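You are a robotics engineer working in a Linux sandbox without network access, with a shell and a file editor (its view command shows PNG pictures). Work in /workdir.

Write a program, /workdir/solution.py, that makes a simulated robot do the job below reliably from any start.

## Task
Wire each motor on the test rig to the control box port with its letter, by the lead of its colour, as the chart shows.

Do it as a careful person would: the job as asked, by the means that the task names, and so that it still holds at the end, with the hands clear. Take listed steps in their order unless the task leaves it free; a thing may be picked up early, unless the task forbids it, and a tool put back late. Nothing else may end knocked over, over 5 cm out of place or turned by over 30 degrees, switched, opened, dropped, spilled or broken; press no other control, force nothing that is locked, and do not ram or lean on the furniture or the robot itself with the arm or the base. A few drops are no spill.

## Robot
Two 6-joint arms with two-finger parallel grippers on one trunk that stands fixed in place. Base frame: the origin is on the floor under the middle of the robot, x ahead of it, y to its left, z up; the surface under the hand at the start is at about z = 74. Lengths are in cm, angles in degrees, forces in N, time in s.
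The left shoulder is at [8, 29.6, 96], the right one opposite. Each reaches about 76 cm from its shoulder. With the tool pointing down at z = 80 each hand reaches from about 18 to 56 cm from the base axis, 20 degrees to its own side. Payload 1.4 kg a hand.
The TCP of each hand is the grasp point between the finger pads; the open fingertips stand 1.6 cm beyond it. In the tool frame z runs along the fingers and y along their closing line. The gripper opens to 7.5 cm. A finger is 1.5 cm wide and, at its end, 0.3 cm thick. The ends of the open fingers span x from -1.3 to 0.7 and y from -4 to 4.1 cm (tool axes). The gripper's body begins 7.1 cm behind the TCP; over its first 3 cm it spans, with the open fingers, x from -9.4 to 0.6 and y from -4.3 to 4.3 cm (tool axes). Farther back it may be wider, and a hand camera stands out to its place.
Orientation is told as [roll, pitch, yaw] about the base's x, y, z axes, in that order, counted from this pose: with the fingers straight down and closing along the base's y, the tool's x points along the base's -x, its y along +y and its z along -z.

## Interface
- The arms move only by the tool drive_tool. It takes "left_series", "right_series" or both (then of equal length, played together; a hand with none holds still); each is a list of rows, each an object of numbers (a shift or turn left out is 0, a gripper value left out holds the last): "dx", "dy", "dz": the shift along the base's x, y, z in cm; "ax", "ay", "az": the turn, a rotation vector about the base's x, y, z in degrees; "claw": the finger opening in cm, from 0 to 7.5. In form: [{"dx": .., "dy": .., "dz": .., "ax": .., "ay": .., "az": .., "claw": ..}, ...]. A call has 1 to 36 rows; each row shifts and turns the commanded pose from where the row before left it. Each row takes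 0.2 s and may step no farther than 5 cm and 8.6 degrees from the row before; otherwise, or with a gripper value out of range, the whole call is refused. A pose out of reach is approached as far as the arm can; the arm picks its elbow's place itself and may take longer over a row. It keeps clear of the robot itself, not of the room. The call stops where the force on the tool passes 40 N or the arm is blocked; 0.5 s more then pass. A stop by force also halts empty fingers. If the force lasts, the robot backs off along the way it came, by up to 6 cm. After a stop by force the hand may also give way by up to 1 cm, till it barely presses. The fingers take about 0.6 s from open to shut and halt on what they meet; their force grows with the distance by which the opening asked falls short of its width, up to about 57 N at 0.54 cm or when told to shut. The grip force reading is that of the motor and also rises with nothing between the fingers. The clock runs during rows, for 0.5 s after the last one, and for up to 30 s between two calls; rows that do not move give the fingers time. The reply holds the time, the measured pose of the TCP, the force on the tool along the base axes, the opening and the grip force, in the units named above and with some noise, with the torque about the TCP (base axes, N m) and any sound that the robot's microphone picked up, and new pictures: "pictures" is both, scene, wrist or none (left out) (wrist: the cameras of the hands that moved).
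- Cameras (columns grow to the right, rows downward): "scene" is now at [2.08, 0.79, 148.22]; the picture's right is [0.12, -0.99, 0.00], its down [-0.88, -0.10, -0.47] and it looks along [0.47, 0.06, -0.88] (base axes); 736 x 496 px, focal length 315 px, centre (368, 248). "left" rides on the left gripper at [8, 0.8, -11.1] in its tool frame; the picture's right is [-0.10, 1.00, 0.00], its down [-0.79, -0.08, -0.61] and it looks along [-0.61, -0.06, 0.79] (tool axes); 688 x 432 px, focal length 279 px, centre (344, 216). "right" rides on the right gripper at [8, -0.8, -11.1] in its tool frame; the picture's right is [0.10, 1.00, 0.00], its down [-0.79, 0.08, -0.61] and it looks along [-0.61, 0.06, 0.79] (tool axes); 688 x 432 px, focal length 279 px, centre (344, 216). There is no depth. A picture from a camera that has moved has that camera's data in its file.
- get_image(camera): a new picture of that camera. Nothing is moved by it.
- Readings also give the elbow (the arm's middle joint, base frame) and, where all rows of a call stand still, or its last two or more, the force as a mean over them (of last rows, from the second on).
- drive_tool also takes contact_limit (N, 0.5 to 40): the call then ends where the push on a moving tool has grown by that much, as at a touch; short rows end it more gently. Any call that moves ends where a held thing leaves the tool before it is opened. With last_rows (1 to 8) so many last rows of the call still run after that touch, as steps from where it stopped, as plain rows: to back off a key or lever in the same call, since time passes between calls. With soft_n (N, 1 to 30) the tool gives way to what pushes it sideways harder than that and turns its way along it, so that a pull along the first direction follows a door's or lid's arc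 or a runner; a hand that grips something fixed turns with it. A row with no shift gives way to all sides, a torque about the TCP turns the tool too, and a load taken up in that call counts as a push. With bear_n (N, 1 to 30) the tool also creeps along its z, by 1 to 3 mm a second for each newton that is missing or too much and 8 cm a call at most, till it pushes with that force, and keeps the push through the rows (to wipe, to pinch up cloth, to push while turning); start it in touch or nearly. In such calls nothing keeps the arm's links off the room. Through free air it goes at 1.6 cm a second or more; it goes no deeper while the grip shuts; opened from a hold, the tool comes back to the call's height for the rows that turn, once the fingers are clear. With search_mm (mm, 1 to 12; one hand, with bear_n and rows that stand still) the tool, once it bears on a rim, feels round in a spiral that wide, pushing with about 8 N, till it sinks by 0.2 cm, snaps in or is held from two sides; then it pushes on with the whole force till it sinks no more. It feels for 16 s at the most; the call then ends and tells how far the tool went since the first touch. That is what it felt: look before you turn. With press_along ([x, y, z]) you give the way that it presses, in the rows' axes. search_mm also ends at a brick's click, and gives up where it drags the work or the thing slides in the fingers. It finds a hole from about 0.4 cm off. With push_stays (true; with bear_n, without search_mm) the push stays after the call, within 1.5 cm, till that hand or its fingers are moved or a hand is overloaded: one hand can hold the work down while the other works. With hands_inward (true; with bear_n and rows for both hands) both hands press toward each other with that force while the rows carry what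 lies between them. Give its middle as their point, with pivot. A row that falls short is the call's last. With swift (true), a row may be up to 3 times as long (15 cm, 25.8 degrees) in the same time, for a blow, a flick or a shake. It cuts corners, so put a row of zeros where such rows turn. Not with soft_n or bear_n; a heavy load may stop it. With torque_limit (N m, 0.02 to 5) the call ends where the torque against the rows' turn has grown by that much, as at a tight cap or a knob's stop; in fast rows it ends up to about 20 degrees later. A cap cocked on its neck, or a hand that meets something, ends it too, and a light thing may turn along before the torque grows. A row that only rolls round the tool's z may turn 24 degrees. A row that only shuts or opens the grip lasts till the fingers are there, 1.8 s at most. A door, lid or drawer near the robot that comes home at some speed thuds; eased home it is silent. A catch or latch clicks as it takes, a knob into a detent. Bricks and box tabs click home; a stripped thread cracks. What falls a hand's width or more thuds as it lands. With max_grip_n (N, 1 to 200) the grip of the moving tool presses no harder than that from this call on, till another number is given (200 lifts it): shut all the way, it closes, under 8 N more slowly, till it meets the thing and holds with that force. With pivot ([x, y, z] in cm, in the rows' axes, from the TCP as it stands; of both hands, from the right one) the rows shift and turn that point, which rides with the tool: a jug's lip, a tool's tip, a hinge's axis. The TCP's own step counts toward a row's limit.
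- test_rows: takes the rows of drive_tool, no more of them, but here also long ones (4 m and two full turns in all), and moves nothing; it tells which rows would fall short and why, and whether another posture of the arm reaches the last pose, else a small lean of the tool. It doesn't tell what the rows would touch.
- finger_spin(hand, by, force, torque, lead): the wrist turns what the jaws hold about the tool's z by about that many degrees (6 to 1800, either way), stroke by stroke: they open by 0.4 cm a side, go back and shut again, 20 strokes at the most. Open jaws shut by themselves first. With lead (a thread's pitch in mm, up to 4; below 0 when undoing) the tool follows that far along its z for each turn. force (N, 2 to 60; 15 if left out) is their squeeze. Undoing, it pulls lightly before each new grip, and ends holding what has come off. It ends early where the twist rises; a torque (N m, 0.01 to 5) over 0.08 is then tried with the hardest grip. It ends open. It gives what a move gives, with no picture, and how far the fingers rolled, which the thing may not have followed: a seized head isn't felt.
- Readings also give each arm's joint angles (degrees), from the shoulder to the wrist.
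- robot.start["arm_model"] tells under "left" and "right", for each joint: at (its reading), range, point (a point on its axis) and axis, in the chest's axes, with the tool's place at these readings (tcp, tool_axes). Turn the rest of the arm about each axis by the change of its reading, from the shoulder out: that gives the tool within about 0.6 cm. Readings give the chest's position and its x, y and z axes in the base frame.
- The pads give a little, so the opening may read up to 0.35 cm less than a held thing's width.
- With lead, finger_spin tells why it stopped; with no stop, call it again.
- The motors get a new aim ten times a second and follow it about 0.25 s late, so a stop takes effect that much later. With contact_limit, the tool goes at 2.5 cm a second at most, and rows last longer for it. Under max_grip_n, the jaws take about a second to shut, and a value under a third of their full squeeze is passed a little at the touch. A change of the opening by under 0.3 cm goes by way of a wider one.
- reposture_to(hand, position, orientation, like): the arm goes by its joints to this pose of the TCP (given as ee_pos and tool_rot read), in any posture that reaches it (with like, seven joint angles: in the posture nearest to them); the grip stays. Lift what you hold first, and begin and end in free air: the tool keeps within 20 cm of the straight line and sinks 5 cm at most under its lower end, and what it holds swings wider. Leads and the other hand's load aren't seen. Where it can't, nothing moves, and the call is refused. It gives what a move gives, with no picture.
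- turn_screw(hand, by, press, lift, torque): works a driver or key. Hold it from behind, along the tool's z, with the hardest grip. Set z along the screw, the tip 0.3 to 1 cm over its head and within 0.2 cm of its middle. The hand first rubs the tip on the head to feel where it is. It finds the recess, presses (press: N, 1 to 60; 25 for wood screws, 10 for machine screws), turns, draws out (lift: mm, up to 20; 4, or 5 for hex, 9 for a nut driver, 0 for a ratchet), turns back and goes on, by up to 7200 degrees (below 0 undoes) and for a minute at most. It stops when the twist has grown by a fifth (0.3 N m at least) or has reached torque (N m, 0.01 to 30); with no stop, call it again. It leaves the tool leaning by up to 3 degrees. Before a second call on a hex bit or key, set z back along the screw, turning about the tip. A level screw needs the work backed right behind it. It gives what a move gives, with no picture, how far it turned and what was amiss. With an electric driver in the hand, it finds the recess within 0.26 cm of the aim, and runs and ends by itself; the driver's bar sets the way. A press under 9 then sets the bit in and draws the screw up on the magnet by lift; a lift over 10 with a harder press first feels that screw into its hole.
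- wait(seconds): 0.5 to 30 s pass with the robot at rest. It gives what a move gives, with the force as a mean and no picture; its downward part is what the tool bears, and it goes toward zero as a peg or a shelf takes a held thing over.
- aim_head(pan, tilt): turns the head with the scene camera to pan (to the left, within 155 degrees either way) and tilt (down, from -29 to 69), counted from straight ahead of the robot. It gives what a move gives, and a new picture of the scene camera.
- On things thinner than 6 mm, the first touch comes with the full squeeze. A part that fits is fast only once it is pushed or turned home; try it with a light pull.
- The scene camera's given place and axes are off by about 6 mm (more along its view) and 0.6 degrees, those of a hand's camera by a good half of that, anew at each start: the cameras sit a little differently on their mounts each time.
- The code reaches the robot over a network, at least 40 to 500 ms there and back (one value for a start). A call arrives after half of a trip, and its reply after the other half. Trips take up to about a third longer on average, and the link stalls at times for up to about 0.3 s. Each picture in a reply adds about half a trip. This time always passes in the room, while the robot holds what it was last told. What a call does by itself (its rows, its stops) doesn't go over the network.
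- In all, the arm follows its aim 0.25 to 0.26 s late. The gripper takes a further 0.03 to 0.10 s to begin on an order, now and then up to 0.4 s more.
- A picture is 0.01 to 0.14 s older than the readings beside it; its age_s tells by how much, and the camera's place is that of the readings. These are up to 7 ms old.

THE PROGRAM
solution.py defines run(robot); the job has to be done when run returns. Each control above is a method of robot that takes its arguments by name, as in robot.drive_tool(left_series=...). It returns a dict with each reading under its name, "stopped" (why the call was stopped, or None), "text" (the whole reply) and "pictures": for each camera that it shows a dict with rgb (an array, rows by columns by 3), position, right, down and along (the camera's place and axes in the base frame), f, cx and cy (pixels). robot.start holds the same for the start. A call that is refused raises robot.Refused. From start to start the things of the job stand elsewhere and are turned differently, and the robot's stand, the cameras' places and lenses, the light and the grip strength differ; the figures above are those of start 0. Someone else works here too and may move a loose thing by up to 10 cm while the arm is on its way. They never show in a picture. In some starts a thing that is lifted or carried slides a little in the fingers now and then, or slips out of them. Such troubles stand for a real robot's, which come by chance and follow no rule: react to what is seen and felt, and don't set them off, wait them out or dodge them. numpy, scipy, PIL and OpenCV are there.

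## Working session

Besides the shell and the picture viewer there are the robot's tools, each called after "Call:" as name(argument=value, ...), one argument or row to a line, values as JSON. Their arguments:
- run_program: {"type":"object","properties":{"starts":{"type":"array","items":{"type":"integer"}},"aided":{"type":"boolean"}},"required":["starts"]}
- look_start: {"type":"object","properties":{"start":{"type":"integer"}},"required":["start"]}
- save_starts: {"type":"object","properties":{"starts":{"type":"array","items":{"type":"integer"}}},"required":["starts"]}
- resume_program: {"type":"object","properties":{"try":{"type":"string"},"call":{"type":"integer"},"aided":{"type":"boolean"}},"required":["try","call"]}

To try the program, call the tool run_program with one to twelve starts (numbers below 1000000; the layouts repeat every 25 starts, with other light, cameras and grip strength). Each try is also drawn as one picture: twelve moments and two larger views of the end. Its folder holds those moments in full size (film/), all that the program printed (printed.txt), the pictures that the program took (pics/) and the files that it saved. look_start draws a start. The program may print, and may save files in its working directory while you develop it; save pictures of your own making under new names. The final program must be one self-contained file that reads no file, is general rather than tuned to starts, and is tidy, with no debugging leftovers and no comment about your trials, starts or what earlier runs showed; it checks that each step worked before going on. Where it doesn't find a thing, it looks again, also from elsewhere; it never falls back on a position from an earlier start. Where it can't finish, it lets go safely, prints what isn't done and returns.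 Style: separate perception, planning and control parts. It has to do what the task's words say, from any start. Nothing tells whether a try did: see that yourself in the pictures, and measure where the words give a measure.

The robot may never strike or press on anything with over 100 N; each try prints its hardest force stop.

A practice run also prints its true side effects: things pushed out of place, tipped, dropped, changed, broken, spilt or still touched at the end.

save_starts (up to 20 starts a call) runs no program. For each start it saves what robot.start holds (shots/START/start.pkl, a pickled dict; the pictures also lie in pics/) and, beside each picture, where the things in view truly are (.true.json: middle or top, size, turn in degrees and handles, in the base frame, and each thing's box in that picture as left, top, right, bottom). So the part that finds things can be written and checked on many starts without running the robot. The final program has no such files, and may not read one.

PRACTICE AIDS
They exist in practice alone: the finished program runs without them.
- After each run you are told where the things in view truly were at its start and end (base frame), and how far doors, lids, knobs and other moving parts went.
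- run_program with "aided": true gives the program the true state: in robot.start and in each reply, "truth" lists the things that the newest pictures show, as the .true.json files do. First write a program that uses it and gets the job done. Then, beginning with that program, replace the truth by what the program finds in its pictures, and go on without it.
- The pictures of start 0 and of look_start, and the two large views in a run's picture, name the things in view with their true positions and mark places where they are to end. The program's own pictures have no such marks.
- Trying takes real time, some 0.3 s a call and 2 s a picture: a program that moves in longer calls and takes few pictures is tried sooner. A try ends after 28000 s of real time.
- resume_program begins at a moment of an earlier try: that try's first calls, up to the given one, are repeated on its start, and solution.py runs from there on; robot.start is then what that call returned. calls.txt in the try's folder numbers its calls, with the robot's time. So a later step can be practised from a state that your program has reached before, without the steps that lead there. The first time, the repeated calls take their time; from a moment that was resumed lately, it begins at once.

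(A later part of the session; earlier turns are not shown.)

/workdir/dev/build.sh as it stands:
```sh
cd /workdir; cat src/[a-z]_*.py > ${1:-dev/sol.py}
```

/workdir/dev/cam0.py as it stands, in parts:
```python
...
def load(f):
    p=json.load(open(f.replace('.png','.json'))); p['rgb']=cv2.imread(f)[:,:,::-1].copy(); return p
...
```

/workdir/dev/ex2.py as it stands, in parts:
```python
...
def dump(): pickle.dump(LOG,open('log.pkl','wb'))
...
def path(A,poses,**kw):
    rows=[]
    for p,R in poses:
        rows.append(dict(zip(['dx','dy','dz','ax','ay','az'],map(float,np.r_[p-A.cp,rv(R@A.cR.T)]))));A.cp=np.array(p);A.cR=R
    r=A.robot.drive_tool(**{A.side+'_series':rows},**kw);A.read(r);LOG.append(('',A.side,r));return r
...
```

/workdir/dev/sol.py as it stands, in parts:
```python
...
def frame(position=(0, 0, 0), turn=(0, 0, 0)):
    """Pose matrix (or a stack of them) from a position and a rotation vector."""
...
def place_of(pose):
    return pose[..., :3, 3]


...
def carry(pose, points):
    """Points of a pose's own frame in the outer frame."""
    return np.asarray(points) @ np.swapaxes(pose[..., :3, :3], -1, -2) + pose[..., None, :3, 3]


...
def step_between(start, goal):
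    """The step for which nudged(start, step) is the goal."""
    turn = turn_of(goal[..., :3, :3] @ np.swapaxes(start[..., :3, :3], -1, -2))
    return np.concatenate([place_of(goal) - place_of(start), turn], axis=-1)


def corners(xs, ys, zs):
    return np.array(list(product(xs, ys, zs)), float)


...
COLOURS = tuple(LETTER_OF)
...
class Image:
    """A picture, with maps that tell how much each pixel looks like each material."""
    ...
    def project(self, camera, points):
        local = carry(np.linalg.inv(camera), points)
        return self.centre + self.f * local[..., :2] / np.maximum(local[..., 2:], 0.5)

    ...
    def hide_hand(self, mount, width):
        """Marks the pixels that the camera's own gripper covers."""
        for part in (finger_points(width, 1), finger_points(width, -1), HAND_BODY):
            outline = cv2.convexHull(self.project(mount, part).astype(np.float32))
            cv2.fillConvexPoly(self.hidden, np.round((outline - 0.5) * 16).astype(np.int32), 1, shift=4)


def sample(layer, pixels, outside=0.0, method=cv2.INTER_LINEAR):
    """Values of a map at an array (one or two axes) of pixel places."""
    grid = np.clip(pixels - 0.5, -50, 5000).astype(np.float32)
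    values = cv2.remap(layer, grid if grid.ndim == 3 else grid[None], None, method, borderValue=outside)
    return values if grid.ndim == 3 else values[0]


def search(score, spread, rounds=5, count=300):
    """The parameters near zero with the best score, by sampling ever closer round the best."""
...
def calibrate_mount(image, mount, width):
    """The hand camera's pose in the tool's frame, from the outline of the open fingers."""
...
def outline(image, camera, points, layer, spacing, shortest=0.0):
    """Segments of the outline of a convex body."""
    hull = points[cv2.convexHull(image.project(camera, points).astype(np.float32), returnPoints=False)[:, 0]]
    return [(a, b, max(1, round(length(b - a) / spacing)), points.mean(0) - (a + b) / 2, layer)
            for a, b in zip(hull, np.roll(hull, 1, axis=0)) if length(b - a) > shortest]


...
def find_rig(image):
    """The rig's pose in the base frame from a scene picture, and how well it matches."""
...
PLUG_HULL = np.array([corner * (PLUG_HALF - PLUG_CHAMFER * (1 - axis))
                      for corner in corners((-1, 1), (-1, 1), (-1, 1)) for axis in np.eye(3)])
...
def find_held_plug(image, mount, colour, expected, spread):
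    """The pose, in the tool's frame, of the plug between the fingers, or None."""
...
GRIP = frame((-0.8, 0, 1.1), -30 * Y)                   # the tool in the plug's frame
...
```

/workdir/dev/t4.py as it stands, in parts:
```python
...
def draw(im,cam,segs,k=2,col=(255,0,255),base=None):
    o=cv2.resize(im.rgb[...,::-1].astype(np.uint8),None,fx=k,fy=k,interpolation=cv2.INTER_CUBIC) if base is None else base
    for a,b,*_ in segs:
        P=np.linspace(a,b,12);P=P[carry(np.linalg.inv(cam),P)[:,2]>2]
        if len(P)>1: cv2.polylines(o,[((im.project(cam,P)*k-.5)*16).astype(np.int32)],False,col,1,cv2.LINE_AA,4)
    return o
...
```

```bash
cd /workdir && cat > solution.py <<'EOF'
import numpy as np, re, pickle
from scipy.spatial.transform import Rotation as R
FD = np.diag([-1., 1, -1])
def cur(r, side):
    return np.array(r[side + "_ee_pos"]), R.from_euler("xyz", r[side + "_tool_rot"], degrees=True)
def rows_to(p0, r0, p1, r1, n=1):
    d = (p1 - p0) / n; a = (r1 * r0.inv()).as_rotvec(degrees=True) / n
    return [dict(dx=d[0], dy=d[1], dz=d[2], ax=a[0], ay=a[1], az=a[2])] * n
def run(robot):
    r = robot.start
    ser = {}
    for side, s in (("left", 1), ("right", -1)):
        p, o = cur(r, side)
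        ser[side + "_series"] = rows_to(p, o, np.array([28, 45 * s, 98.]), R.from_euler("xyz", [0, -20, 0], degrees=True), 14)
    r = robot.drive_tool(**ser)
    p0, o0 = cur(r, "right")
    out = []
    for tilt in (30, 10):
      for z in (75.7, 80):
        for yaw in (-45, -25, 0, 25, 45, 70):
            line = []
            for y in (-40, -30, -20, -13, -7, 0, 7, 14):
                o = R.from_euler("xyz", [0, -tilt, yaw], degrees=True)
                p = np.array([42, y, z])
                rows = rows_to(p0, o0, p + [0, 0, 8], o) + [dict(dz=-8)] + [dict(dx=-1)] * 22
                t = robot.test_rows(right_series=rows)["text"]
                m = re.search(r"\(row (\d+): ([^;]*);", t)
                if m:
                    k = int(m.group(1)); why = m.group(2)
                    line.append(f"{42 - (k - 2) + 1:3d}{'B' if 'body' in why else 'j' if 'joint' in why else '?'}")
                    out.append((tilt, z, yaw, y, k, why))
                else:
                    line.append("  ok")
            print(tilt, z, f"{yaw:4d}", *line)
    print(set(o[-1] for o in out))
EOF
```

```text
(no output)
```

Call:
run_program(
  starts=[0],
)

```text
start 0: the program ran to its end; ended at 29 s after 193 calls; force stops 0; side effects: none; picture: runs/012_start0/film.png
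truly, at the start (base frame, cm): blue motor lead middle [35.8, 33.2, 74.3]; blue plug middle [46.5, 37.9, 74.6], turned -81.0 degrees; blue plug middle [47.4, 31.9, 74.6], turned -81.0 degrees; yellow motor lead middle [28.6, 19.8, 74.3]; yellow plug middle [40.3, 20.7, 74.6], turned -101.0 degrees; yellow plug middle [39.1, 14.8, 74.6], turned -101.0 degrees; green motor lead middle [33.8, 6.0, 74.3]; green plug middle [45.5, 6.6, 74.6], turned -102.0 degrees; green plug middle [44.2, 0.8, 74.6], turned -102.0 degrees; red motor lead middle [31.0, -7.4, 74.3]; red plug middle [42.6, -6.3, 74.6], turned -100.0 degrees; red plug middle [41.6, -12.2, 74.6], turned -100.0 degrees
truly, at the end (base frame, cm): blue motor lead middle [35.8, 33.2, 74.3]; blue plug middle [46.5, 37.9, 74.6], turned -81.0 degrees; blue plug middle [47.4, 31.9, 74.6], turned -81.0 degrees; yellow motor lead middle [28.6, 19.8, 74.3]; yellow plug middle [40.3, 20.7, 74.6], turned -101.0 degrees; yellow plug middle [39.1, 14.8, 74.6], turned -101.0 degrees; green motor lead middle [33.8, 6.0, 74.3]; green plug middle [45.5, 6.6, 74.6], turned -102.0 degrees; green plug middle [44.2, 0.8, 74.6], turned -102.0 degrees; red motor lead middle [31.0, -7.4, 74.3]; red plug middle [42.6, -6.3, 74.6], turned -100.0 degrees; red plug middle [41.6, -12.2, 74.6], turned -100.0 degrees
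30 75.7  -45  29B  29B  29B  29B  29B  29B  29B  44j
30 75.7  -25  31B  31B  31B  31B  31B  31B  31B  44?
30 75.7    0  32B  32B  32B  32B  32B  32B  32B  32B
30 75.7   25  23B  30B  30B  30B  30B  30B  30B  30B
30 75.7   45  24B  27B  27B  27B  27B  27B  27B  27B
30 75.7   70  24B  24B  24B  24B  24B  24B  24B  24B
30 80  -45  28B  28B  28B  28B  28B  28B  44j  44j
30 80  -25  31B  31B  31B  31B  31B  31B  31B  44j
30 80    0  32B  32B  32B  32B  32B  32B  32B  44?
30 80   25  23B  30B  30B  30B  30B  30B  30B  30B
30 80   45  24B  27B  27B  27B  27B  27B  27B  27B
30 80   70  24B  24B  24B  24B  24B  24B  24B  24B
10 75.7  -45  26B  26B  26B  26B  26B  26B  26B  44j
10 75.7  -25  28B  28B  28B  28B  28B  28B  28B  44j
10 75.7    0  29B  29B  29B  29B  29B  29B  29B  44?
10 75.7   25  21B  27B  27B  27B  27B  27B  27B  44?
10 75.7   45  22B  25B  25B  25B  25B  25B  25B  44?
10 75.7   70  23B  23B  23B  23B  23B  23B  23B  44?
10 80  -45  22B  22B  22B  22B  22B  22B  44j  44j
10 80  -25   ok  21B  21B  21B  21B  21B  44j  44j
10 80    0   ok  22B   ok   ok   ok   ok  44j  44j
10 80   25  21B  21B  21B  21B  21B  21B  44j  44j
10 80   45  22B  22B  22B  22B  22B  22B  44?  44j
10 80   70  23B  23B  23B  23B  23B  23B  44j  44?
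{"the arm would meet the robot's body", "the arm can't take that pose from this posture", 'joint 4 at its end (1 is at the shoulder)'}
```

```bash
cd /workdir && grep -n -B8 -A1 "^survey" runs/010_start2/log.txt | sed -n 1,24p | cut -c1-200; ls runs/010_start2/pics | head -16 | tr '\n' ' '; echo; grep -n -A7 "t 173.4\|t 12.3" runs/010_start2/log.txt | cut -c1-200; python3 - <<'EOF'
import json,glob,numpy as np
for s in range(25):
    fs=glob.glob(f'shots/{s}/pics/*scene.true.json')
    if not fs: continue
    d=json.load(open(fs[0]))
    if s==0: print(str(d)[:400])
EOF
ls shots | tr '\n' ' '; ls dev runs
```

```text
1-rig [51.85 -2.31 72.27] 0.756784
2-look left [-15.59   7.3   13.15] [-0.81 -0.75 -1.13 -2.4  -2.08  1.07] 340 393
3-look right [-15.42  -8.75  12.16] [-0.49 -0.87 -2.06 -2.61  1.66 -0.43] 332 393
4:survey r00(-8,-20,8)(-7,-26,4) g00(-8,-10,18)(-10,-4,18) b00(-14,23,-15)(-16,17,-15) y00(-10,-0,0)(-11,6,2)
5-plan yellow 2.5
6-MOVE yellow right [-10.35  -0.33] 0 0 -> [ -1.2 -15.5] 0 1 t 17.9
7-look right [-12.1   -0.27   4.92] [ 0.15 -0.    0.01 -0.14  0.37  0.02] 300 358
8-plug [-10.1   -0.26   0.64] 4.5316222658100065 False [ 0.25  0.    0.    0.   -0.    4.05]
9-down [-0.04 -0.06 -0.11]
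10-width 1.49
11-look right [-10.92  -0.2    1.83] [-0.06  0.08  0.01 -0.05  0.06  0.02] 215 279
12:survey r00(-8,-20,8)(-7,-26,5) g00(-8,-10,18)(-10,-4,18) b00(-14,23,-15)(-16,17,-15) y00(-10,-0,7)(-11,6,4)
13-plan yellow 3.36
--
21-look right [ -4.7  -15.47   5.18] [-0.08  0.09  0.02  0.04 -0.05  0.15] 217 253
22-held [ 0.04 -0.02  0.03  0.35 -1.94 -0.43] [-0.05 -0.    0.01  0.13 -1.74 -0.12] 2.7 20 26
23-look right [ -3.43 -15.37   4.91] [ 0.04  0.01 -0.   -0.03  0.11 -0.06] 214 243
24-held [-0.01 -0.01  0.03 -0.16 -0.59  0.28] [-0.   -0.    0.01 -0.02  0.38  0.06] 3.4 20 26
25-aligned [ 0.06  0.04 -0.03] held [ 0.13  0.01 -0.1   0.09 -2.19 -0.07]
26-push 4 [ 0.5  -0.08  0.13] None None [-5.7, -0.1, 0.3]
27-push 9 [ 0.83 -0.12  0.21] None None [-10.8, -1.0, 0.4]
28-push 14 [ 1.41 -0.17  0.3 ] snap None [-16.1, -1.4, 0.9]
29:survey r00(-8,-20,8)(-7,-26,4) g00(-8,-10,18)(-10,-4,19) b00(-14,23,-15)(-16,17,-15) y01(-11,6,50)
30-plan yellow 1.0
000_left.json 000_left.png 000_right.json 000_right.png 000_scene.json 000_scene.png 003_scene.json 003_scene.png 004_left.json 004_left.png 007_right.json 007_right.png 010_scene.json 010_scene.png 011_right.json 011_right.png 
90:MOVE green left [-10.01  -4.34] 18 0 -> [-10.    7.5] 0 None t 12.3
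91-look left [-12.01  -5.06   4.82] [-0.23 -0.11 -0.2   0.02 -0.25 -0.13] 263 340
92-plug [-9.65 -4.27  0.61] 18.619626180705254 False [ 0.36  0.07  0.   -0.   -0.    0.42]
93-down [-0.01 -0.01 -0.11]
94-width 1.49
95-look left [-10.39  -4.56   1.78] [-0.   -0.04 -0.03  0.04 -0.21 -0.01] 238 320
96-survey r00(-8,-20,8)(-7,-26,5) g00(-8,-10,18)(-10,-4,19) b00(-14,23,-15)(-16,17,-17) y01(-5,-6,10)
97-plan green 3.47
--
104:MOVE green left [-9.94 -4.38] 19 -12 -> [-10.    7.5] 0 None t 173.4
105-look left [-11.82  -4.43   4.92] [ 0.05  0.1   0.05 -0.    0.06  0.03] 286 364
106-plug [-9.63 -4.3   0.61] 18.77754910405177 False [ 0.31  0.09 -0.    0.    0.   -0.15]
107-down [ 0.03  0.   -0.13]
108-width 1.49
109-look left [-10.38  -4.61   1.78] [-0.05 -0.06 -0.08 -0.03 -0.32 -0.11] 235 324
110-held [-0.04  0.02  0.07  0.17  1.43 -0.19] [ 0.12  0.    0.    0.11  0.56 -0.13] 1.7 15 24
111-survey r00(-7,-26,5)(-8,-20,8) g00(-10,8,31)(-8,-10,-5) b00(-14,23,-15)(-15,17,-18) y01(-5,-6,13)
{'time_s': 0.0, 'things': [{'name': 'blue motor lead', 'centre': [35.8, 33.2, 74.3], 'corners': [[45.3, 31.6, 74.6], [44.4, 37.5, 74.6], [28.4, 33.9, 74.2], [28.7, 30.1, 74.2]], 'top_z': 74.6, 'box': [242, 223, 273, 284]}, {'name': 'blue plug', 'centre': [46.5, 37.9, 74.6], 'size': [1.6, 1.2, 4.2], 'yaw': -81.0, 'tilt': 90, 'foot_top_z': [74.0, 75.2], 'box': [249, 211, 255, 224]}, {'name': 'blue p
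0 1 10 11 12 13 14 15 16 17 18 19 2 20 21 22 23 24 3 4 5 6 7 8 9 dev:
ba.pkl
ba.py
ba2.pkl
ba2.py
build.sh
cam0.py
col.py
crop.py
edge0.py
ex2.py
exbase.py
fing.py
fing2.py
fv.pkl
kin0.py
m1.py
m2.py
mont.py
poses.pkl
sol.py
sol_010.py
stiff.py
t1.py
t2.py
t3.py
t4.py
t5.py
t6.py
views.pkl

runs:
002_start1
004_start0
005_start0
006_start0
007_start0
008_start0
009_start1
009_start14
009_start16
009_start2
009_start5
009_start7
010_start0
010_start1
010_start2
010_start5
011_start1
012_start0
```

```bash
cd /workdir && ls runs/010_start2/pics/*_right.png | head -5; ls runs/010_start2/pics/*_left.png | head -8;  python3 - <<'EOF'
import json,glob,numpy as np
for s in range(25):
    fs=glob.glob(f'shots/{s}/pics/*.true.json')
    P={}
    for f in fs:
        for t in json.load(open(f))['things']:
            if t['name'].endswith('plug'): P[(t['name'][0],tuple(t['centre']))]=t['yaw']+90
    print(s,' '.join(f"{k[0]}({k[1][0]:.0f},{k[1][1]:.0f},{v:.0f})" for k,v in sorted(P.items(),key=lambda kv:-kv[0][1][1])))
EOF
cat dev/crop.py dev/mont.py
```

```text
runs/010_start2/pics/000_right.png
runs/010_start2/pics/007_right.png
runs/010_start2/pics/011_right.png
runs/010_start2/pics/016_right.png
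runs/010_start2/pics/021_right.png
runs/010_start2/pics/000_left.png
runs/010_start2/pics/004_left.png
runs/010_start2/pics/099_left.png
runs/010_start2/pics/104_left.png
runs/010_start2/pics/113_left.png
runs/010_start2/pics/117_left.png
runs/010_start2/pics/123_left.png
runs/010_start2/pics/126_left.png
0 b(46,38,9) b(47,32,9) y(40,21,-11) y(39,15,-11) g(46,7,-12) g(44,1,-12) r(43,-6,-10) r(42,-12,-10)
1 b(40,29,21) b(43,23,21) y(36,9,7) y(37,3,7) g(40,-2,3) g(40,-8,3) r(42,-14,5) r(43,-20,5)
2 b(39,21,-17) b(37,15,-17) y(42,4,5) y(42,-2,4) g(43,-6,19) g(45,-12,19) r(44,-22,8) r(45,-28,8)
3 b(47,37,6) b(47,32,6) y(44,14,-22) y(41,8,-22) g(47,1,8) r(37,-5,-3) g(48,-5,8) r(37,-11,-3)
4 b(42,18,-5) b(42,12,-5) y(39,7,-10) y(38,1,-10) g(41,-3,8) g(42,-9,8) r(34,-16,19) r(36,-22,19)
5 b(42,25,36) b(45,20,35) y(40,12,12) y(40,7,14) g(43,1,-25) g(40,-4,-26) r(38,-10,22) r(40,-16,22)
6 b(37,21,-3) b(36,15,-3) y(48,6,-27) y(45,0,-27) g(47,-6,-30) g(44,-12,-30) r(40,-21,-3) r(39,-27,-3)
7 b(46,14,-9) b(45,8,-9) y(45,-1,3) y(45,-7,2) g(41,-13,-32) g(37,-18,-36) r(45,-23,-14) r(43,-29,-14)
8 b(44,27,37) b(47,22,38) y(41,14,-31) y(38,9,-34) g(47,7,-21) g(45,1,-24) r(42,-11,2) r(42,-17,2)
9 b(44,8,19) b(46,3,13) y(42,-5,-17) y(42,-11,-15) g(41,-18,-32) g(38,-23,-32) r(47,-30,3) r(47,-36,3)
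10 b(36,15,1) b(36,9,1) y(40,-2,-6) y(39,-8,-6) g(42,-20,-27) g(39,-25,-27) r(42,-35,8) r(43,-41,8)
11 b(36,22,19) b(38,16,16) y(38,10,-3) y(38,5,-5) g(42,-6,-35) g(38,-11,-35) r(37,-19,4) r(37,-25,4)
12 b(44,21,30) b(47,16,30) y(42,5,-21) y(40,-0,-22) g(44,-8,-19) g(42,-13,-19) r(41,-23,20) r(44,-29,20)
13 b(38,14,-20) b(36,9,-20) y(48,4,5) y(48,-2,5) g(47,-14,-17) g(45,-19,-17) r(45,-25,10) r(46,-31,10)
14 b(44,30,29) b(46,24,28) y(41,12,-13) y(39,9,-4) g(42,-2,1) g(42,-8,1) r(37,-16,26) r(40,-22,26)
15 b(43,26,7) b(42,21,13) y(43,14,-14) y(41,9,-19) g(39,2,8) g(40,-4,7) r(38,-12,-30) r(34,-17,-33)
16 b(46,18,1) b(45,15,10) y(46,8,148) y(39,4,84) g(46,-4,0) g(46,-10,0) r(46,-21,-35) r(43,-26,-35)
17 b(45,26,-31) b(42,21,-31) y(46,11,17) y(47,5,17) g(41,4,34) g(45,-2,34) r(42,-18,-12) r(41,-24,-12)
18 b(42,35,-13) b(40,29,-13) y(43,17,7) y(44,11,7) g(41,5,1) g(39,-2,-2) r(46,-3,-16) r(45,-9,-13)
19 b(43,28,-4) b(43,22,-4) y(39,10,-15) g(45,8,-16) y(37,4,-15) g(43,2,-16) r(45,-8,-22) r(43,-13,-22)
20 b(40,14,-28) b(38,8,-28) y(34,3,25) y(36,-3,25) g(34,-8,24) g(36,-13,24) r(35,-21,25) r(38,-27,25)
21 b(42,25,-14) b(41,19,-14) y(46,15,6) y(47,9,6) g(44,-6,10) g(44,-12,10) r(38,-19,18) r(39,-24,18)
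22 b(43,21,20) b(46,16,17) y(46,8,-17) y(40,3,-18) g(38,-13,26) g(41,-19,26) r(46,-30,-4) r(46,-36,-4)
23 b(37,11,-26) b(35,5,-26) y(42,-3,23) y(45,-9,28) g(45,-13,-13) g(42,-19,-10) r(42,-25,-12) r(41,-31,-12)
24 b(40,18,-27) b(37,12,-27) y(42,6,-30) y(39,1,-30) g(39,-4,31) g(42,-10,31) r(43,-25,-1) r(43,-31,-1)
import cv2,sys,numpy as np
out,cols,k,x0,y0,x1,y1=sys.argv[1],int(sys.argv[2]),float(sys.argv[3]),*map(int,sys.argv[4:8])
ims=[]
for f in sys.argv[8:]:
    im=cv2.imread(f)
    if im.shape[1]==688: im=im[::-1,::-1]
    im=cv2.resize(im[y0:y1,x0:x1],None,fx=k,fy=k,interpolation=cv2.INTER_CUBIC)
    cv2.putText(im,f.split('/')[-1][:-4],(5,15),0,.5,(255,255,255),1);ims.append(im)
while len(ims)%cols: ims.append(ims[0]*0)
cv2.imwrite(out,np.vstack([np.hstack(ims[i:i+cols]) for i in range(0,len(ims),cols)]))
import cv2,sys,numpy as np
def mont(files,out,cols=2,scale=1.0,flip=True):
    ims=[]
    for f in files:
        im=cv2.imread(f)
        if flip and ('left' in f or 'right' in f): im=im[::-1,::-1].copy()
        im=cv2.resize(im,(int(688*scale),int(im.shape[0]*688*scale/im.shape[1])),interpolation=cv2.INTER_CUBIC if scale>1 else cv2.INTER_AREA)[:int(432*scale)]
        cv2.putText(im,f.split('/')[-1],(5,15),0,.5,(255,255,255),1)
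        ims.append(im)
    while len(ims)%cols: ims.append(ims[0]*0)
    cv2.imwrite(out,np.vstack([np.hstack(ims[i:i+cols]) for i in range(0,len(ims),cols)]))
if __name__=='__main__':
    mont(sys.argv[4:],sys.argv[1],int(sys.argv[2]),float(sys.argv[3]))
```

```bash
cd /workdir && python3 dev/crop.py v/a.png 3 2.5 250 110 430 260 runs/010_start2/pics/{016_right,021_right,104_left,117_left,011_right,099_left}.png
```

```text
(no output)
```

View /workdir/v/a.png

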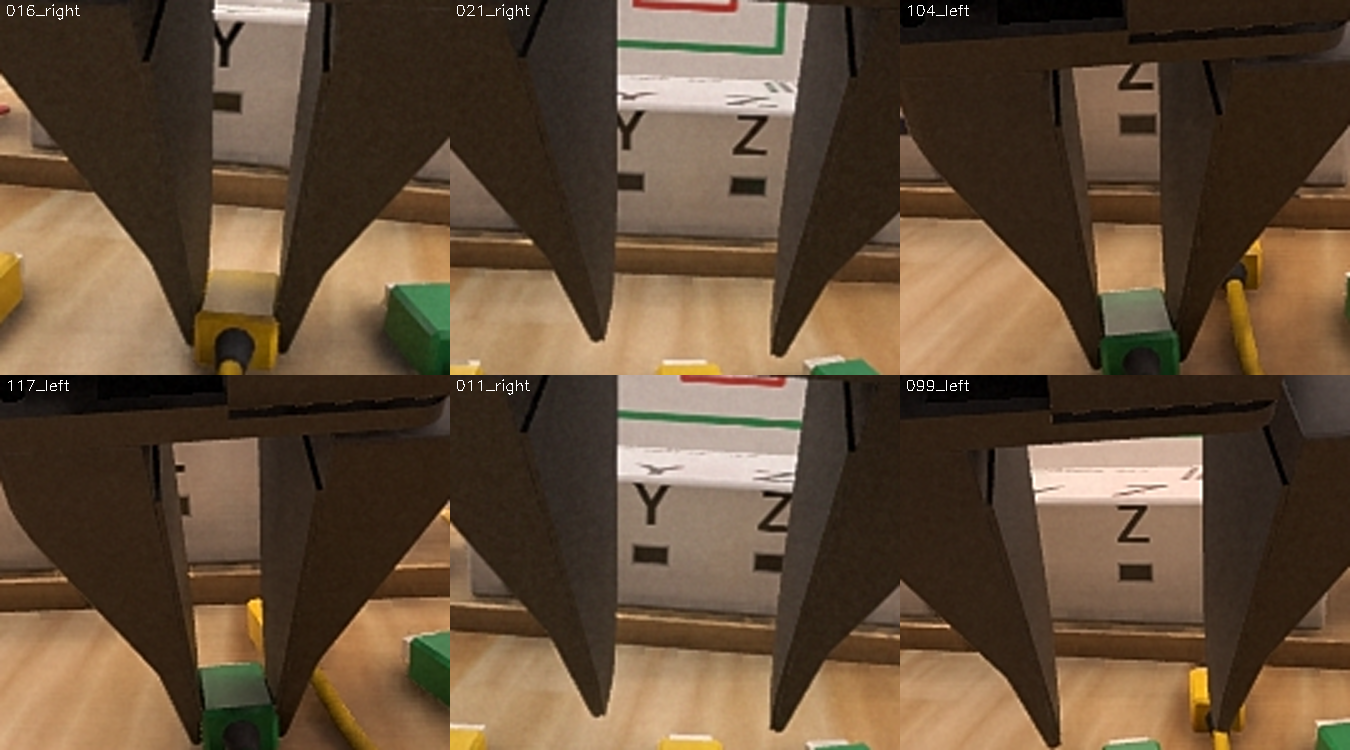

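```bash
cd /workdir && cat dev/t4.py | head -40; cat runs/010_start2/pics/016_right.json; df -h /workdir | tail -1; du -sh runs
```

```text
import sys,pickle,glob,time; sys.path.insert(0,'dev')
from sol import *
np.set_printoptions(suppress=True,linewidth=200,precision=2)
def readtool(r,s):
    tool=frame(r[s+'_ee_pos']);tool[:3,:3]=Rotation.from_euler('xyz',r[s+'_tool_rot'],degrees=True).as_matrix()@FINGERS_DOWN;return tool
def draw(im,cam,segs,k=2,col=(255,0,255),base=None):
    o=cv2.resize(im.rgb[...,::-1].astype(np.uint8),None,fx=k,fy=k,interpolation=cv2.INTER_CUBIC) if base is None else base
    for a,b,*_ in segs:
        P=np.linspace(a,b,12);P=P[carry(np.linalg.inv(cam),P)[:,2]>2]
        if len(P)>1: cv2.polylines(o,[((im.project(cam,P)*k-.5)*16).astype(np.int32)],False,col,1,cv2.LINE_AA,4)
    return o
if __name__=='__main__':
  DATA=[];out=[]
  for d in sorted(glob.glob('runs/009_*')):
    LOG=pickle.load(open(d+'/log.pkl','rb'));st=pickle.load(open('shots/%s/start.pkl'%d.split('start')[1],'rb'))
    r0=[l[2] for l in LOG if l[0]=='scene'][0];im=Image(r0['pictures']['scene']);rig,m=find_rig(im)
    print(d,place_of(rig))
    for tag,s,r in LOG:
        if tag not in('cal','hover','pre'): continue
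        t0=time.time()
        im=Image(r['pictures'][s]);rd=readtool(r,s);w=r[s+'_gripper_width'];read=np.linalg.inv(rig)@rd
        if tag=='cal':
            m0=np.linalg.inv(rd)@im.given_pose;mount,q=calibrate_mount(im,m0,w);print('  mount',step_between(m0,mount),round(q,2))
            cov=np.diag([1.2,1.2,1.2,3,3,3])**2;corr=np.zeros(6)
        else: cov=np.diag([.4,.4,.4,1.2,1.2,1.2])**2
        im.hide_hand(mount,w)
        tool,fit=locate_hand(im,nudged(read,corr),mount,cov);corr=step_between(read,tool)
        sd=np.sqrt(np.diag(np.linalg.inv(fit.information+np.linalg.inv(cov))))
        txt=f'   {tag:5} {s[0]} {place_of(read).round()} {corr} sd {sd} {fit.matched}/{fit.visible} {time.time()-t0:.2f}'
        cam=tool@mount;segs=list(RIG_EDGES);pl=None
        if tag=='hover':
            t=min([t for t in r0['truth'] if 'plug' in t['name']],key=lambda t:length(place_of(rd)-t['centre']-[0,0,4.2]+2*np.array([np.cos(np.radians(t['yaw']+90)),np.sin(np.radians(t['yaw']+90)),0])));c=t['name'].split()[0]
            pk=colour_peaks(im.like[c],9,.5);P=im.on_level(cam,pk,.65);exp=carry(np.linalg.inv(rig),[t['centre']])[0];P=P[length(P-exp).argmin()]
            M=PlugMatcher(im,cam,c,P);p,sc=match_lying(M,P,yaw=t['yaw']+90);p2,sc2=match_lying(M,P,True,t['yaw']+90)
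            pl,f=fit_plug(im,cam,c,p,(.5,.5,.25,2,2,8))
            txt+=f" | {c[0]} {sc:.1f} {sc2:.1f} {place_of(rig@pl)-t['centre']} z {pl[2,3]:.2f} yaw {yaw_of(rig@pl)-t['yaw']-90:.1f} {f.matched}/{f.visible}"
            segs+=outline(im,cam,carry(pl,PLUG_HULL),c,1)
        print(txt);DATA.append((d,s,tag,rig,rd,np.array(r[s+'_joint angles']),tool,fit.information,cov))
        out.append(draw(im,cam,segs)[::-1,::-1][120:660])
  pickle.dump(DATA,open('dev/views.pkl','wb'))
{"position": [28.65, -3.36, 81.29], "right": [-0.156, 0.9878, -0.0041], "down": [0.3387, 0.0574, 0.9392], "along": [0.928, 0.1451, -0.3434], "f": 278.8, "cx": 344.0, "cy": 216.0, "age_s": 0.023}/dev/vda        252G  2.1G   80G   3% /
489M	runs
```

```bash
cd /workdir && sh dev/build.sh && cat > dev/held_data.py <<'EOF'
import sys,pickle,glob,json; sys.path.insert(0,'dev')
from sol import *
import sol; sol.DBG=lambda *a:None
def load(f):
    p=json.load(open(f[:-4]+'.json'));p['rgb']=cv2.imread(f)[...,::-1];return p
def nominal(side):
    s=1 if side=='left' else -1
    m=frame((8,.8*s,-11.1));m[:3,:3]=Rotation.from_matrix(np.array([[-.1*s,1,0],[-.79,-.08*s,-.61],[-.61,-.06*s,.79]]).T).as_matrix();return m
if __name__=='__main__':
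    out=[]
    for d in sys.argv[1:]:
        for side in ('left','right'):
            fs=sorted(glob.glob(f'{d}/pics/*_{side}.png'))
            mount,q=calibrate_mount(Image(load(fs[1])),nominal(side),7.5);print(d,side,q)
            for f in fs[2:]:
                im=Image(load(f));pts=im.project(mount,carry(np.linalg.inv(GRIP),corners([-1.2],(-.55,.55),(-.3,0,.3))))
                sc={c:sample(im.like[c],pts).mean() for c in COLOURS};c=max(sc,key=sc.get)
                fin=sample(im.like['dark'],im.project(mount,[[-.2,1.05,-1],[-.2,-1.05,-1]])).min()
                if sc[c]>.3 and fin>.5: out.append((f,mount,c))
    pickle.dump(out,open('dev/held.pkl','wb'));print(len(out))
EOF
python3 dev/held_data.py runs/010_start{0,1,2,5}
cat > dev/t7.py <<'EOF'
from held_data import *
from t4 import draw
D=pickle.load(open('dev/held.pkl','rb'));a,b,st=map(int,sys.argv[1:4]);T=[]
for i,(f,mount,c) in list(enumerate(D))[a:b:st]:
    im=Image(load(f));im.hide_hand(mount,1.62);exp=np.linalg.inv(GRIP)
    h=find_held_plug(im,mount,c,exp,(0.25,0.05,0.15,0.7,4,1))
    o=cv2.resize(im.rgb[...,::-1].astype(np.uint8),None,fx=3,fy=3,interpolation=cv2.INTER_CUBIC)
    if h is not None and len(sys.argv)>4: o=draw(im,mount,outline(im,mount,carry(h,PLUG_HULL),c,1),3,base=o)
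    u,v=(im.project(mount,[place_of(exp)])[0]*3).astype(int)
    o=o[v-100:v+100,u-75:u+75][::-1,::-1].copy()
    s=step_between(np.eye(4),GRIP@h) if h is not None else np.full(6,np.nan)
    cv2.putText(o,f'{i} {s[0]:.2f} {s[2]:.2f} {s[4]:.0f}',(2,12),0,.42,(255,255,255),1);T.append(o)
while len(T)%10:T.append(T[0]*0)
cv2.imwrite('v/a.png',np.vstack([np.hstack(T[i:i+10]) for i in range(0,len(T),10)]))
EOF
python3 dev/t7.py 0 200 3
```

```text
runs/010_start0 left 0.9512195121951219
runs/010_start0 right 0.9512195121951219
runs/010_start1 left 0.9634146341463414
runs/010_start1 right 0.9146341463414634
runs/010_start2 left 0.926829268292683
runs/010_start2 right 0.9878048780487805
runs/010_start5 left 0.9390243902439024
runs/010_start5 right 1.0
183
```

View /workdir/v/a.png

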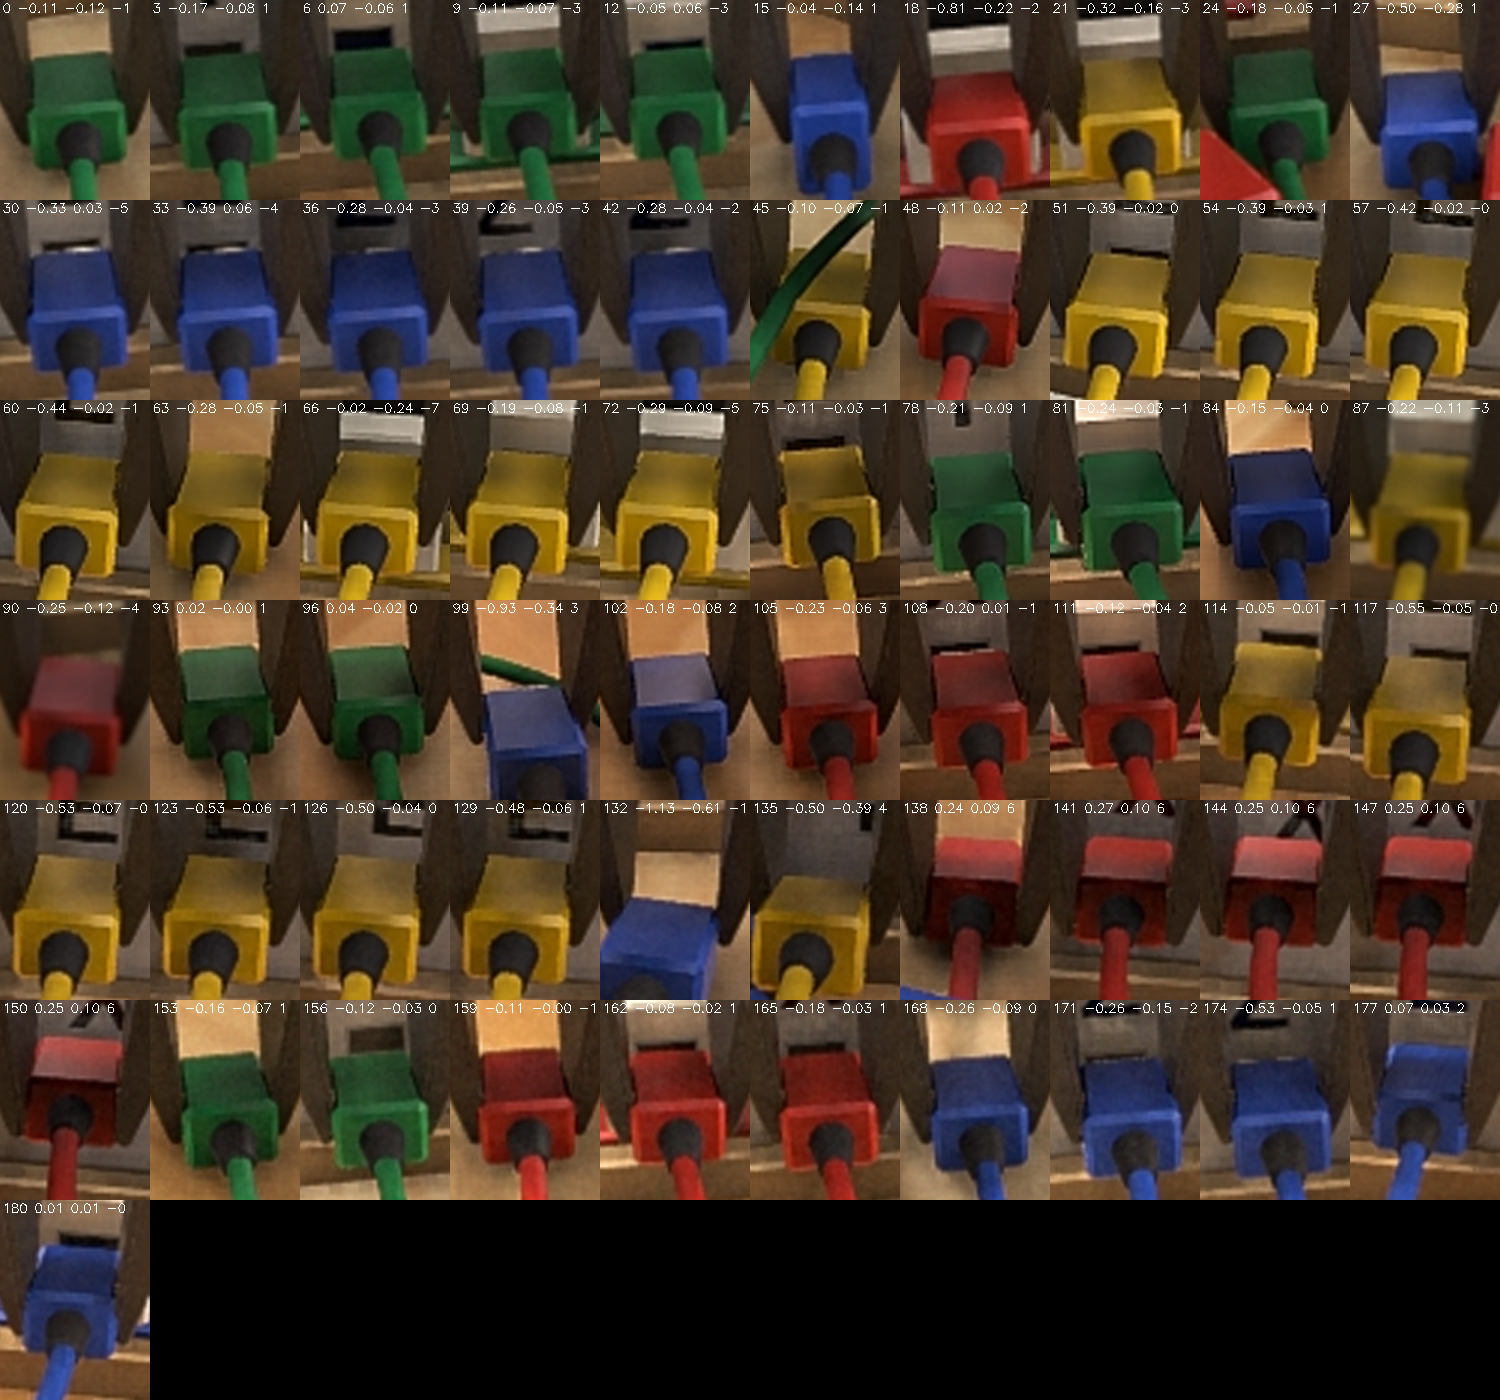

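```bash
cd /workdir && cat > solution.py <<'EOF'
import numpy as np, pickle
from scipy.spatial.transform import Rotation as R
def cur(r, side):
    return np.array(r[side + "_ee_pos"]), R.from_euler("xyz", r[side + "_tool_rot"], degrees=True)
def rows_to(p0, r0, p1, r1, n=1):
    d = (p1 - p0) / n; a = (r1 * r0.inv()).as_rotvec(degrees=True) / n
    return [dict(dx=d[0], dy=d[1], dz=d[2], ax=a[0], ay=a[1], az=a[2])] * n
def run(robot):
    r = robot.start
    ser = {}
    for side, s in (("left", 1), ("right", -1)):
        p, o = cur(r, side)
        ser[side + "_series"] = rows_to(p, o, np.array([24, (57 if s > 0 else 47) * s, 100.]), R.from_euler("xyz", [0, -20, 25 * (s > 0)], degrees=True), 16)
    r = robot.drive_tool(**ser)
    robot.aim_head(pan=5, tilt=58)
EOF
cat > dev/top.py <<'EOF'
from held_data import *
def topview(im,cam,k=3,z=0.3,ys=(62,-40),xs=(12,-38)):
    y,x=np.meshgrid(np.arange(ys[0],ys[1],-1/k),np.arange(xs[0],xs[1],-1/k))
    return np.ascontiguousarray(sample(im.rgb,im.project(cam,np.stack([x,y,0*x+z],-1)))[...,::-1].astype(np.uint8))
if __name__=='__main__':
    T=[]
    for d in sys.argv[1:]:
        im=Image(load(sorted(glob.glob(d+'/pics/*scene.png'))[-1]));rig,m=find_rig(im);o=topview(im,np.linalg.inv(rig)@im.given_pose)
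        for y in (50,40,27):cv2.line(o,((62-y)*3,0),((62-y)*3,10),(255,255,255))
        cv2.putText(o,d.split('start')[1]+' %.0f %.0f %.1f'%tuple(place_of(rig)),(2,145),0,.4,(255,255,255),1);T.append(o)
    while len(T)%5:T.append(T[0]*0)
    cv2.imwrite('v/a.png',np.vstack([np.hstack(T[i:i+5]) for i in range(0,len(T),5)]))
EOF
```

```text
(no output)
```

Call:
run_program(
  starts=[3,4,6,8,9,10],
)

```text
start 3: the program ran to its end; ended at 5 s after 2 calls; force stops 0; side effects: none; picture: runs/013_start3/film.png
truly, at the start (base frame, cm): blue motor lead middle [35.8, 33.2, 74.3]; blue plug middle [46.7, 37.4, 74.6], turned -84.0 degrees; blue plug middle [47.4, 31.5, 74.6], turned -84.0 degrees; yellow motor lead middle [32.0, 15.1, 74.3]; yellow plug middle [43.6, 13.7, 74.6], turned -112.0 degrees; yellow plug middle [41.3, 8.1, 74.6], turned -112.0 degrees; green motor lead middle [36.0, -3.8, 74.4]; green plug middle [46.8, 0.9, 74.6], turned -82.0 degrees; green plug middle [47.6, -5.1, 74.6], turned -82.0 degrees; red motor lead middle [26.0, -7.3, 74.3]; red plug middle [37.4, -4.8, 74.6], turned -93.0 degrees; red plug middle [37.1, -10.8, 74.6], turned -93.0 degrees
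truly, at the end (base frame, cm): blue motor lead middle [35.8, 33.2, 74.3]; blue plug middle [46.7, 37.4, 74.6], turned -84.0 degrees; blue plug middle [47.4, 31.5, 74.6], turned -84.0 degrees; yellow motor lead middle [32.0, 15.1, 74.3]; yellow plug middle [43.6, 13.7, 74.6], turned -112.0 degrees; yellow plug middle [41.3, 8.1, 74.6], turned -112.0 degrees; green motor lead middle [36.0, -3.8, 74.4]; green plug middle [46.8, 0.9, 74.6], turned -82.0 degrees; green plug middle [47.6, -5.1, 74.6], turned -82.0 degrees; red motor lead middle [26.0, -7.3, 74.3]; red plug middle [37.4, -4.8, 74.6], turned -93.0 degrees; red plug middle [37.1, -10.8, 74.6], turned -93.0 degrees

start 4: the program ran to its end; ended at 5 s after 2 calls; force stops 0; side effects: none; picture: runs/013_start4/film.png
truly, at the start (base frame, cm): blue motor lead middle [30.5, 16.0, 74.3]; blue plug middle [42.0, 18.1, 74.6], turned -95.0 degrees; blue plug middle [41.5, 12.1, 74.6], turned -95.0 degrees; yellow motor lead middle [27.0, 5.9, 74.3]; yellow plug middle [38.7, 6.8, 74.6], turned -100.0 degrees; yellow plug middle [37.6, 0.9, 74.6], turned -100.0 degrees; green motor lead middle [29.9, -7.7, 74.3]; green plug middle [40.7, -3.2, 74.6], turned -82.0 degrees; green plug middle [41.5, -9.1, 74.6], turned -82.0 degrees; red motor lead middle [24.5, -22.6, 74.3]; red plug middle [34.2, -16.0, 74.6], turned -71.0 degrees; red plug middle [36.1, -21.7, 74.6], turned -71.0 degrees
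truly, at the end (base frame, cm): blue motor lead middle [30.5, 16.0, 74.3]; blue plug middle [42.0, 18.1, 74.6], turned -95.0 degrees; blue plug middle [41.5, 12.1, 74.6], turned -95.0 degrees; yellow motor lead middle [27.0, 5.9, 74.3]; yellow plug middle [38.7, 6.8, 74.6], turned -100.0 degrees; yellow plug middle [37.6, 0.9, 74.6], turned -100.0 degrees; green motor lead middle [29.9, -7.7, 74.3]; green plug middle [40.7, -3.2, 74.6], turned -82.0 degrees; green plug middle [41.5, -9.1, 74.6], turned -82.0 degrees; red motor lead middle [24.5, -22.6, 74.3]; red plug middle [34.2, -16.0, 74.6], turned -71.0 degrees; red plug middle [36.1, -21.7, 74.6], turned -71.0 degrees

start 6: the program ran to its end; ended at 5 s after 2 calls; force stops 0; side effects: none; picture: runs/013_start6/film.png
truly, at the start (base frame, cm): blue motor lead middle [25.1, 19.0, 74.3]; blue plug middle [36.6, 21.3, 74.6], turned -93.0 degrees; blue plug middle [36.2, 15.3, 74.6], turned -93.0 degrees; yellow motor lead middle [36.2, 7.9, 74.3]; yellow plug middle [47.6, 5.5, 74.6], turned -117.0 degrees; yellow plug middle [44.9, 0.2, 74.6], turned -117.0 degrees; green motor lead middle [35.4, -3.3, 74.3]; green plug middle [46.6, -6.3, 74.6], turned -120.0 degrees; green plug middle [43.7, -11.5, 74.6], turned -120.0 degrees; red motor lead middle [28.2, -23.5, 74.3]; red plug middle [39.6, -21.1, 74.6], turned -93.0 degrees; red plug middle [39.3, -27.1, 74.6], turned -93.0 degrees; wiring chart middle [71.4, -6.3, 83.8], turned -86.0 degrees
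truly, at the end (base frame, cm): blue motor lead middle [25.1, 19.0, 74.3]; blue plug middle [36.6, 21.3, 74.6], turned -93.0 degrees; blue plug middle [36.2, 15.3, 74.6], turned -93.0 degrees; yellow motor lead middle [36.2, 7.9, 74.3]; yellow plug middle [47.6, 5.5, 74.6], turned -117.0 degrees; yellow plug middle [44.9, 0.2, 74.6], turned -117.0 degrees; green motor lead middle [35.4, -3.3, 74.3]; green plug middle [46.6, -6.3, 74.6], turned -120.0 degrees; green plug middle [43.7, -11.5, 74.6], turned -120.0 degrees; red motor lead middle [28.2, -23.5, 74.3]; red plug middle [39.6, -21.1, 74.6], turned -93.0 degrees; red plug middle [39.3, -27.1, 74.6], turned -93.0 degrees

start 8: the program ran to its end; ended at 5 s after 2 calls; force stops 0; side effects: none; picture: runs/013_start8/film.png
truly, at the start (base frame, cm): blue motor lead middle [36.6, 17.6, 74.4]; blue plug middle [43.9, 26.9, 74.6], turned -53.0 degrees; blue plug middle [47.2, 21.9, 74.6], turned -52.0 degrees; yellow motor lead middle [30.0, 17.3, 74.4]; yellow plug middle [41.2, 13.8, 74.6], turned -121.0 degrees; yellow plug middle [37.9, 8.9, 74.7], turned -124.0 degrees; green motor lead middle [35.5, 8.3, 74.4]; green plug middle [47.1, 6.7, 74.6], turned -111.0 degrees; green plug middle [44.8, 1.1, 74.6], turned -114.0 degrees; red motor lead middle [31.0, -14.4, 74.3]; red plug middle [42.1, -10.9, 74.6], turned -88.0 degrees; red plug middle [42.4, -16.9, 74.6], turned -88.0 degrees; wiring chart middle [69.9, 3.7, 83.8], turned -90.0 degrees
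truly, at the end (base frame, cm): blue motor lead middle [36.6, 17.6, 74.4]; blue plug middle [43.9, 26.9, 74.6], turned -53.0 degrees; blue plug middle [47.2, 21.9, 74.6], turned -52.0 degrees; yellow motor lead middle [30.0, 17.3, 74.4]; yellow plug middle [41.2, 13.8, 74.6], turned -121.0 degrees; yellow plug middle [37.9, 8.9, 74.7], turned -124.0 degrees; green motor lead middle [35.5, 8.3, 74.4]; green plug middle [47.1, 6.7, 74.6], turned -111.0 degrees; green plug middle [44.8, 1.1, 74.6], turned -114.0 degrees; red motor lead middle [31.0, -14.4, 74.3]; red plug middle [42.1, -10.9, 74.6], turned -88.0 degrees; red plug middle [42.4, -16.9, 74.6], turned -88.0 degrees

start 9: the program ran to its end; ended at 6 s after 2 calls; force stops 0; side effects: none; picture: runs/013_start9/film.png
truly, at the start (base frame, cm): blue motor lead middle [34.3, 2.4, 74.4]; blue plug middle [44.2, 8.4, 74.6], turned -71.0 degrees; blue plug middle [46.0, 2.8, 74.6], turned -77.0 degrees; yellow motor lead middle [31.2, -4.9, 74.3]; yellow plug middle [42.4, -4.8, 74.6], turned -107.0 degrees; yellow plug middle [41.8, -10.6, 74.6], turned -105.0 degrees; green motor lead middle [29.7, -14.3, 74.3]; green plug middle [40.9, -17.7, 74.6], turned -122.0 degrees; green plug middle [37.7, -22.8, 74.6], turned -122.0 degrees; red motor lead middle [35.5, -33.5, 74.3]; red plug middle [46.6, -29.9, 74.6], turned -87.0 degrees; red plug middle [46.9, -35.9, 74.6], turned -87.0 degrees
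truly, at the end (base frame, cm): blue motor lead middle [34.3, 2.4, 74.4]; blue plug middle [44.2, 8.4, 74.6], turned -71.0 degrees; blue plug middle [46.0, 2.8, 74.6], turned -77.0 degrees; yellow motor lead middle [31.2, -4.9, 74.3]; yellow plug middle [42.4, -4.8, 74.6], turned -107.0 degrees; yellow plug middle [41.8, -10.6, 74.6], turned -105.0 degrees; green motor lead middle [29.7, -14.3, 74.3]; green plug middle [40.9, -17.7, 74.6], turned -122.0 degrees; green plug middle [37.7, -22.8, 74.6], turned -122.0 degrees; red motor lead middle [35.5, -33.5, 74.3]; red plug middle [46.6, -29.9, 74.6], turned -87.0 degrees; red plug middle [46.9, -35.9, 74.6], turned -87.0 degrees

start 10: the program ran to its end; ended at 6 s after 2 calls; force stops 0; side effects: none; picture: runs/013_start10/film.png
truly, at the start (base frame, cm): blue motor lead middle [25.0, 11.6, 74.3]; blue plug middle [36.2, 14.8, 74.6], turned -89.0 degrees; blue plug middle [36.3, 8.8, 74.6], turned -89.0 degrees; yellow motor lead middle [28.4, -3.8, 74.3]; yellow plug middle [40.0, -2.1, 74.6], turned -96.0 degrees; yellow plug middle [39.3, -8.1, 74.6], turned -96.0 degrees; green motor lead middle [30.7, -17.1, 74.3]; green plug middle [42.2, -19.6, 74.6], turned -117.0 degrees; green plug middle [39.4, -24.9, 74.6], turned -117.0 degrees; red motor lead middle [31.2, -39.9, 74.3]; red plug middle [42.0, -35.3, 74.6], turned -82.0 degrees; red plug middle [42.8, -41.2, 74.6], turned -82.0 degrees; wiring chart middle [65.9, -12.4, 83.8], turned -88.0 degrees
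truly, at the end (base frame, cm): blue motor lead middle [25.0, 11.6, 74.3]; blue plug middle [36.2, 14.8, 74.6], turned -89.0 degrees; blue plug middle [36.3, 8.8, 74.6], turned -89.0 degrees; yellow motor lead middle [28.4, -3.8, 74.3]; yellow plug middle [40.0, -2.1, 74.6], turned -96.0 degrees; yellow plug middle [39.3, -8.1, 74.6], turned -96.0 degrees; green motor lead middle [30.7, -17.1, 74.3]; green plug middle [42.2, -19.6, 74.6], turned -117.0 degrees; green plug middle [39.4, -24.9, 74.6], turned -117.0 degrees; red motor lead middle [31.2, -39.9, 74.3]; red plug middle [42.0, -35.3, 74.6], turned -82.0 degrees; red plug middle [42.8, -41.2, 74.6], turned -82.0 degrees
```

```bash
cd /workdir && python3 dev/top.py runs/013_start* runs/010_start{0,2,5} runs/009_start{1,7,14,16} && cp v/a.png v/b.png && python3 dev/mont.py v/a.png 3 0.7 $(for d in runs/013_start*; do ls $d/pics/*scene.png | tail -1; done) && python3 -c "
import cv2,numpy as np
a=cv2.imread('v/a.png');b=cv2.imread('v/b.png');w=max(a.shape[1],b.shape[1])
cv2.imwrite('v/a.png',np.vstack([np.pad(x,((0,0),(0,w-x.shape[1]),(0,0))) for x in (a,b)]))"
```

```text
(no output)
```

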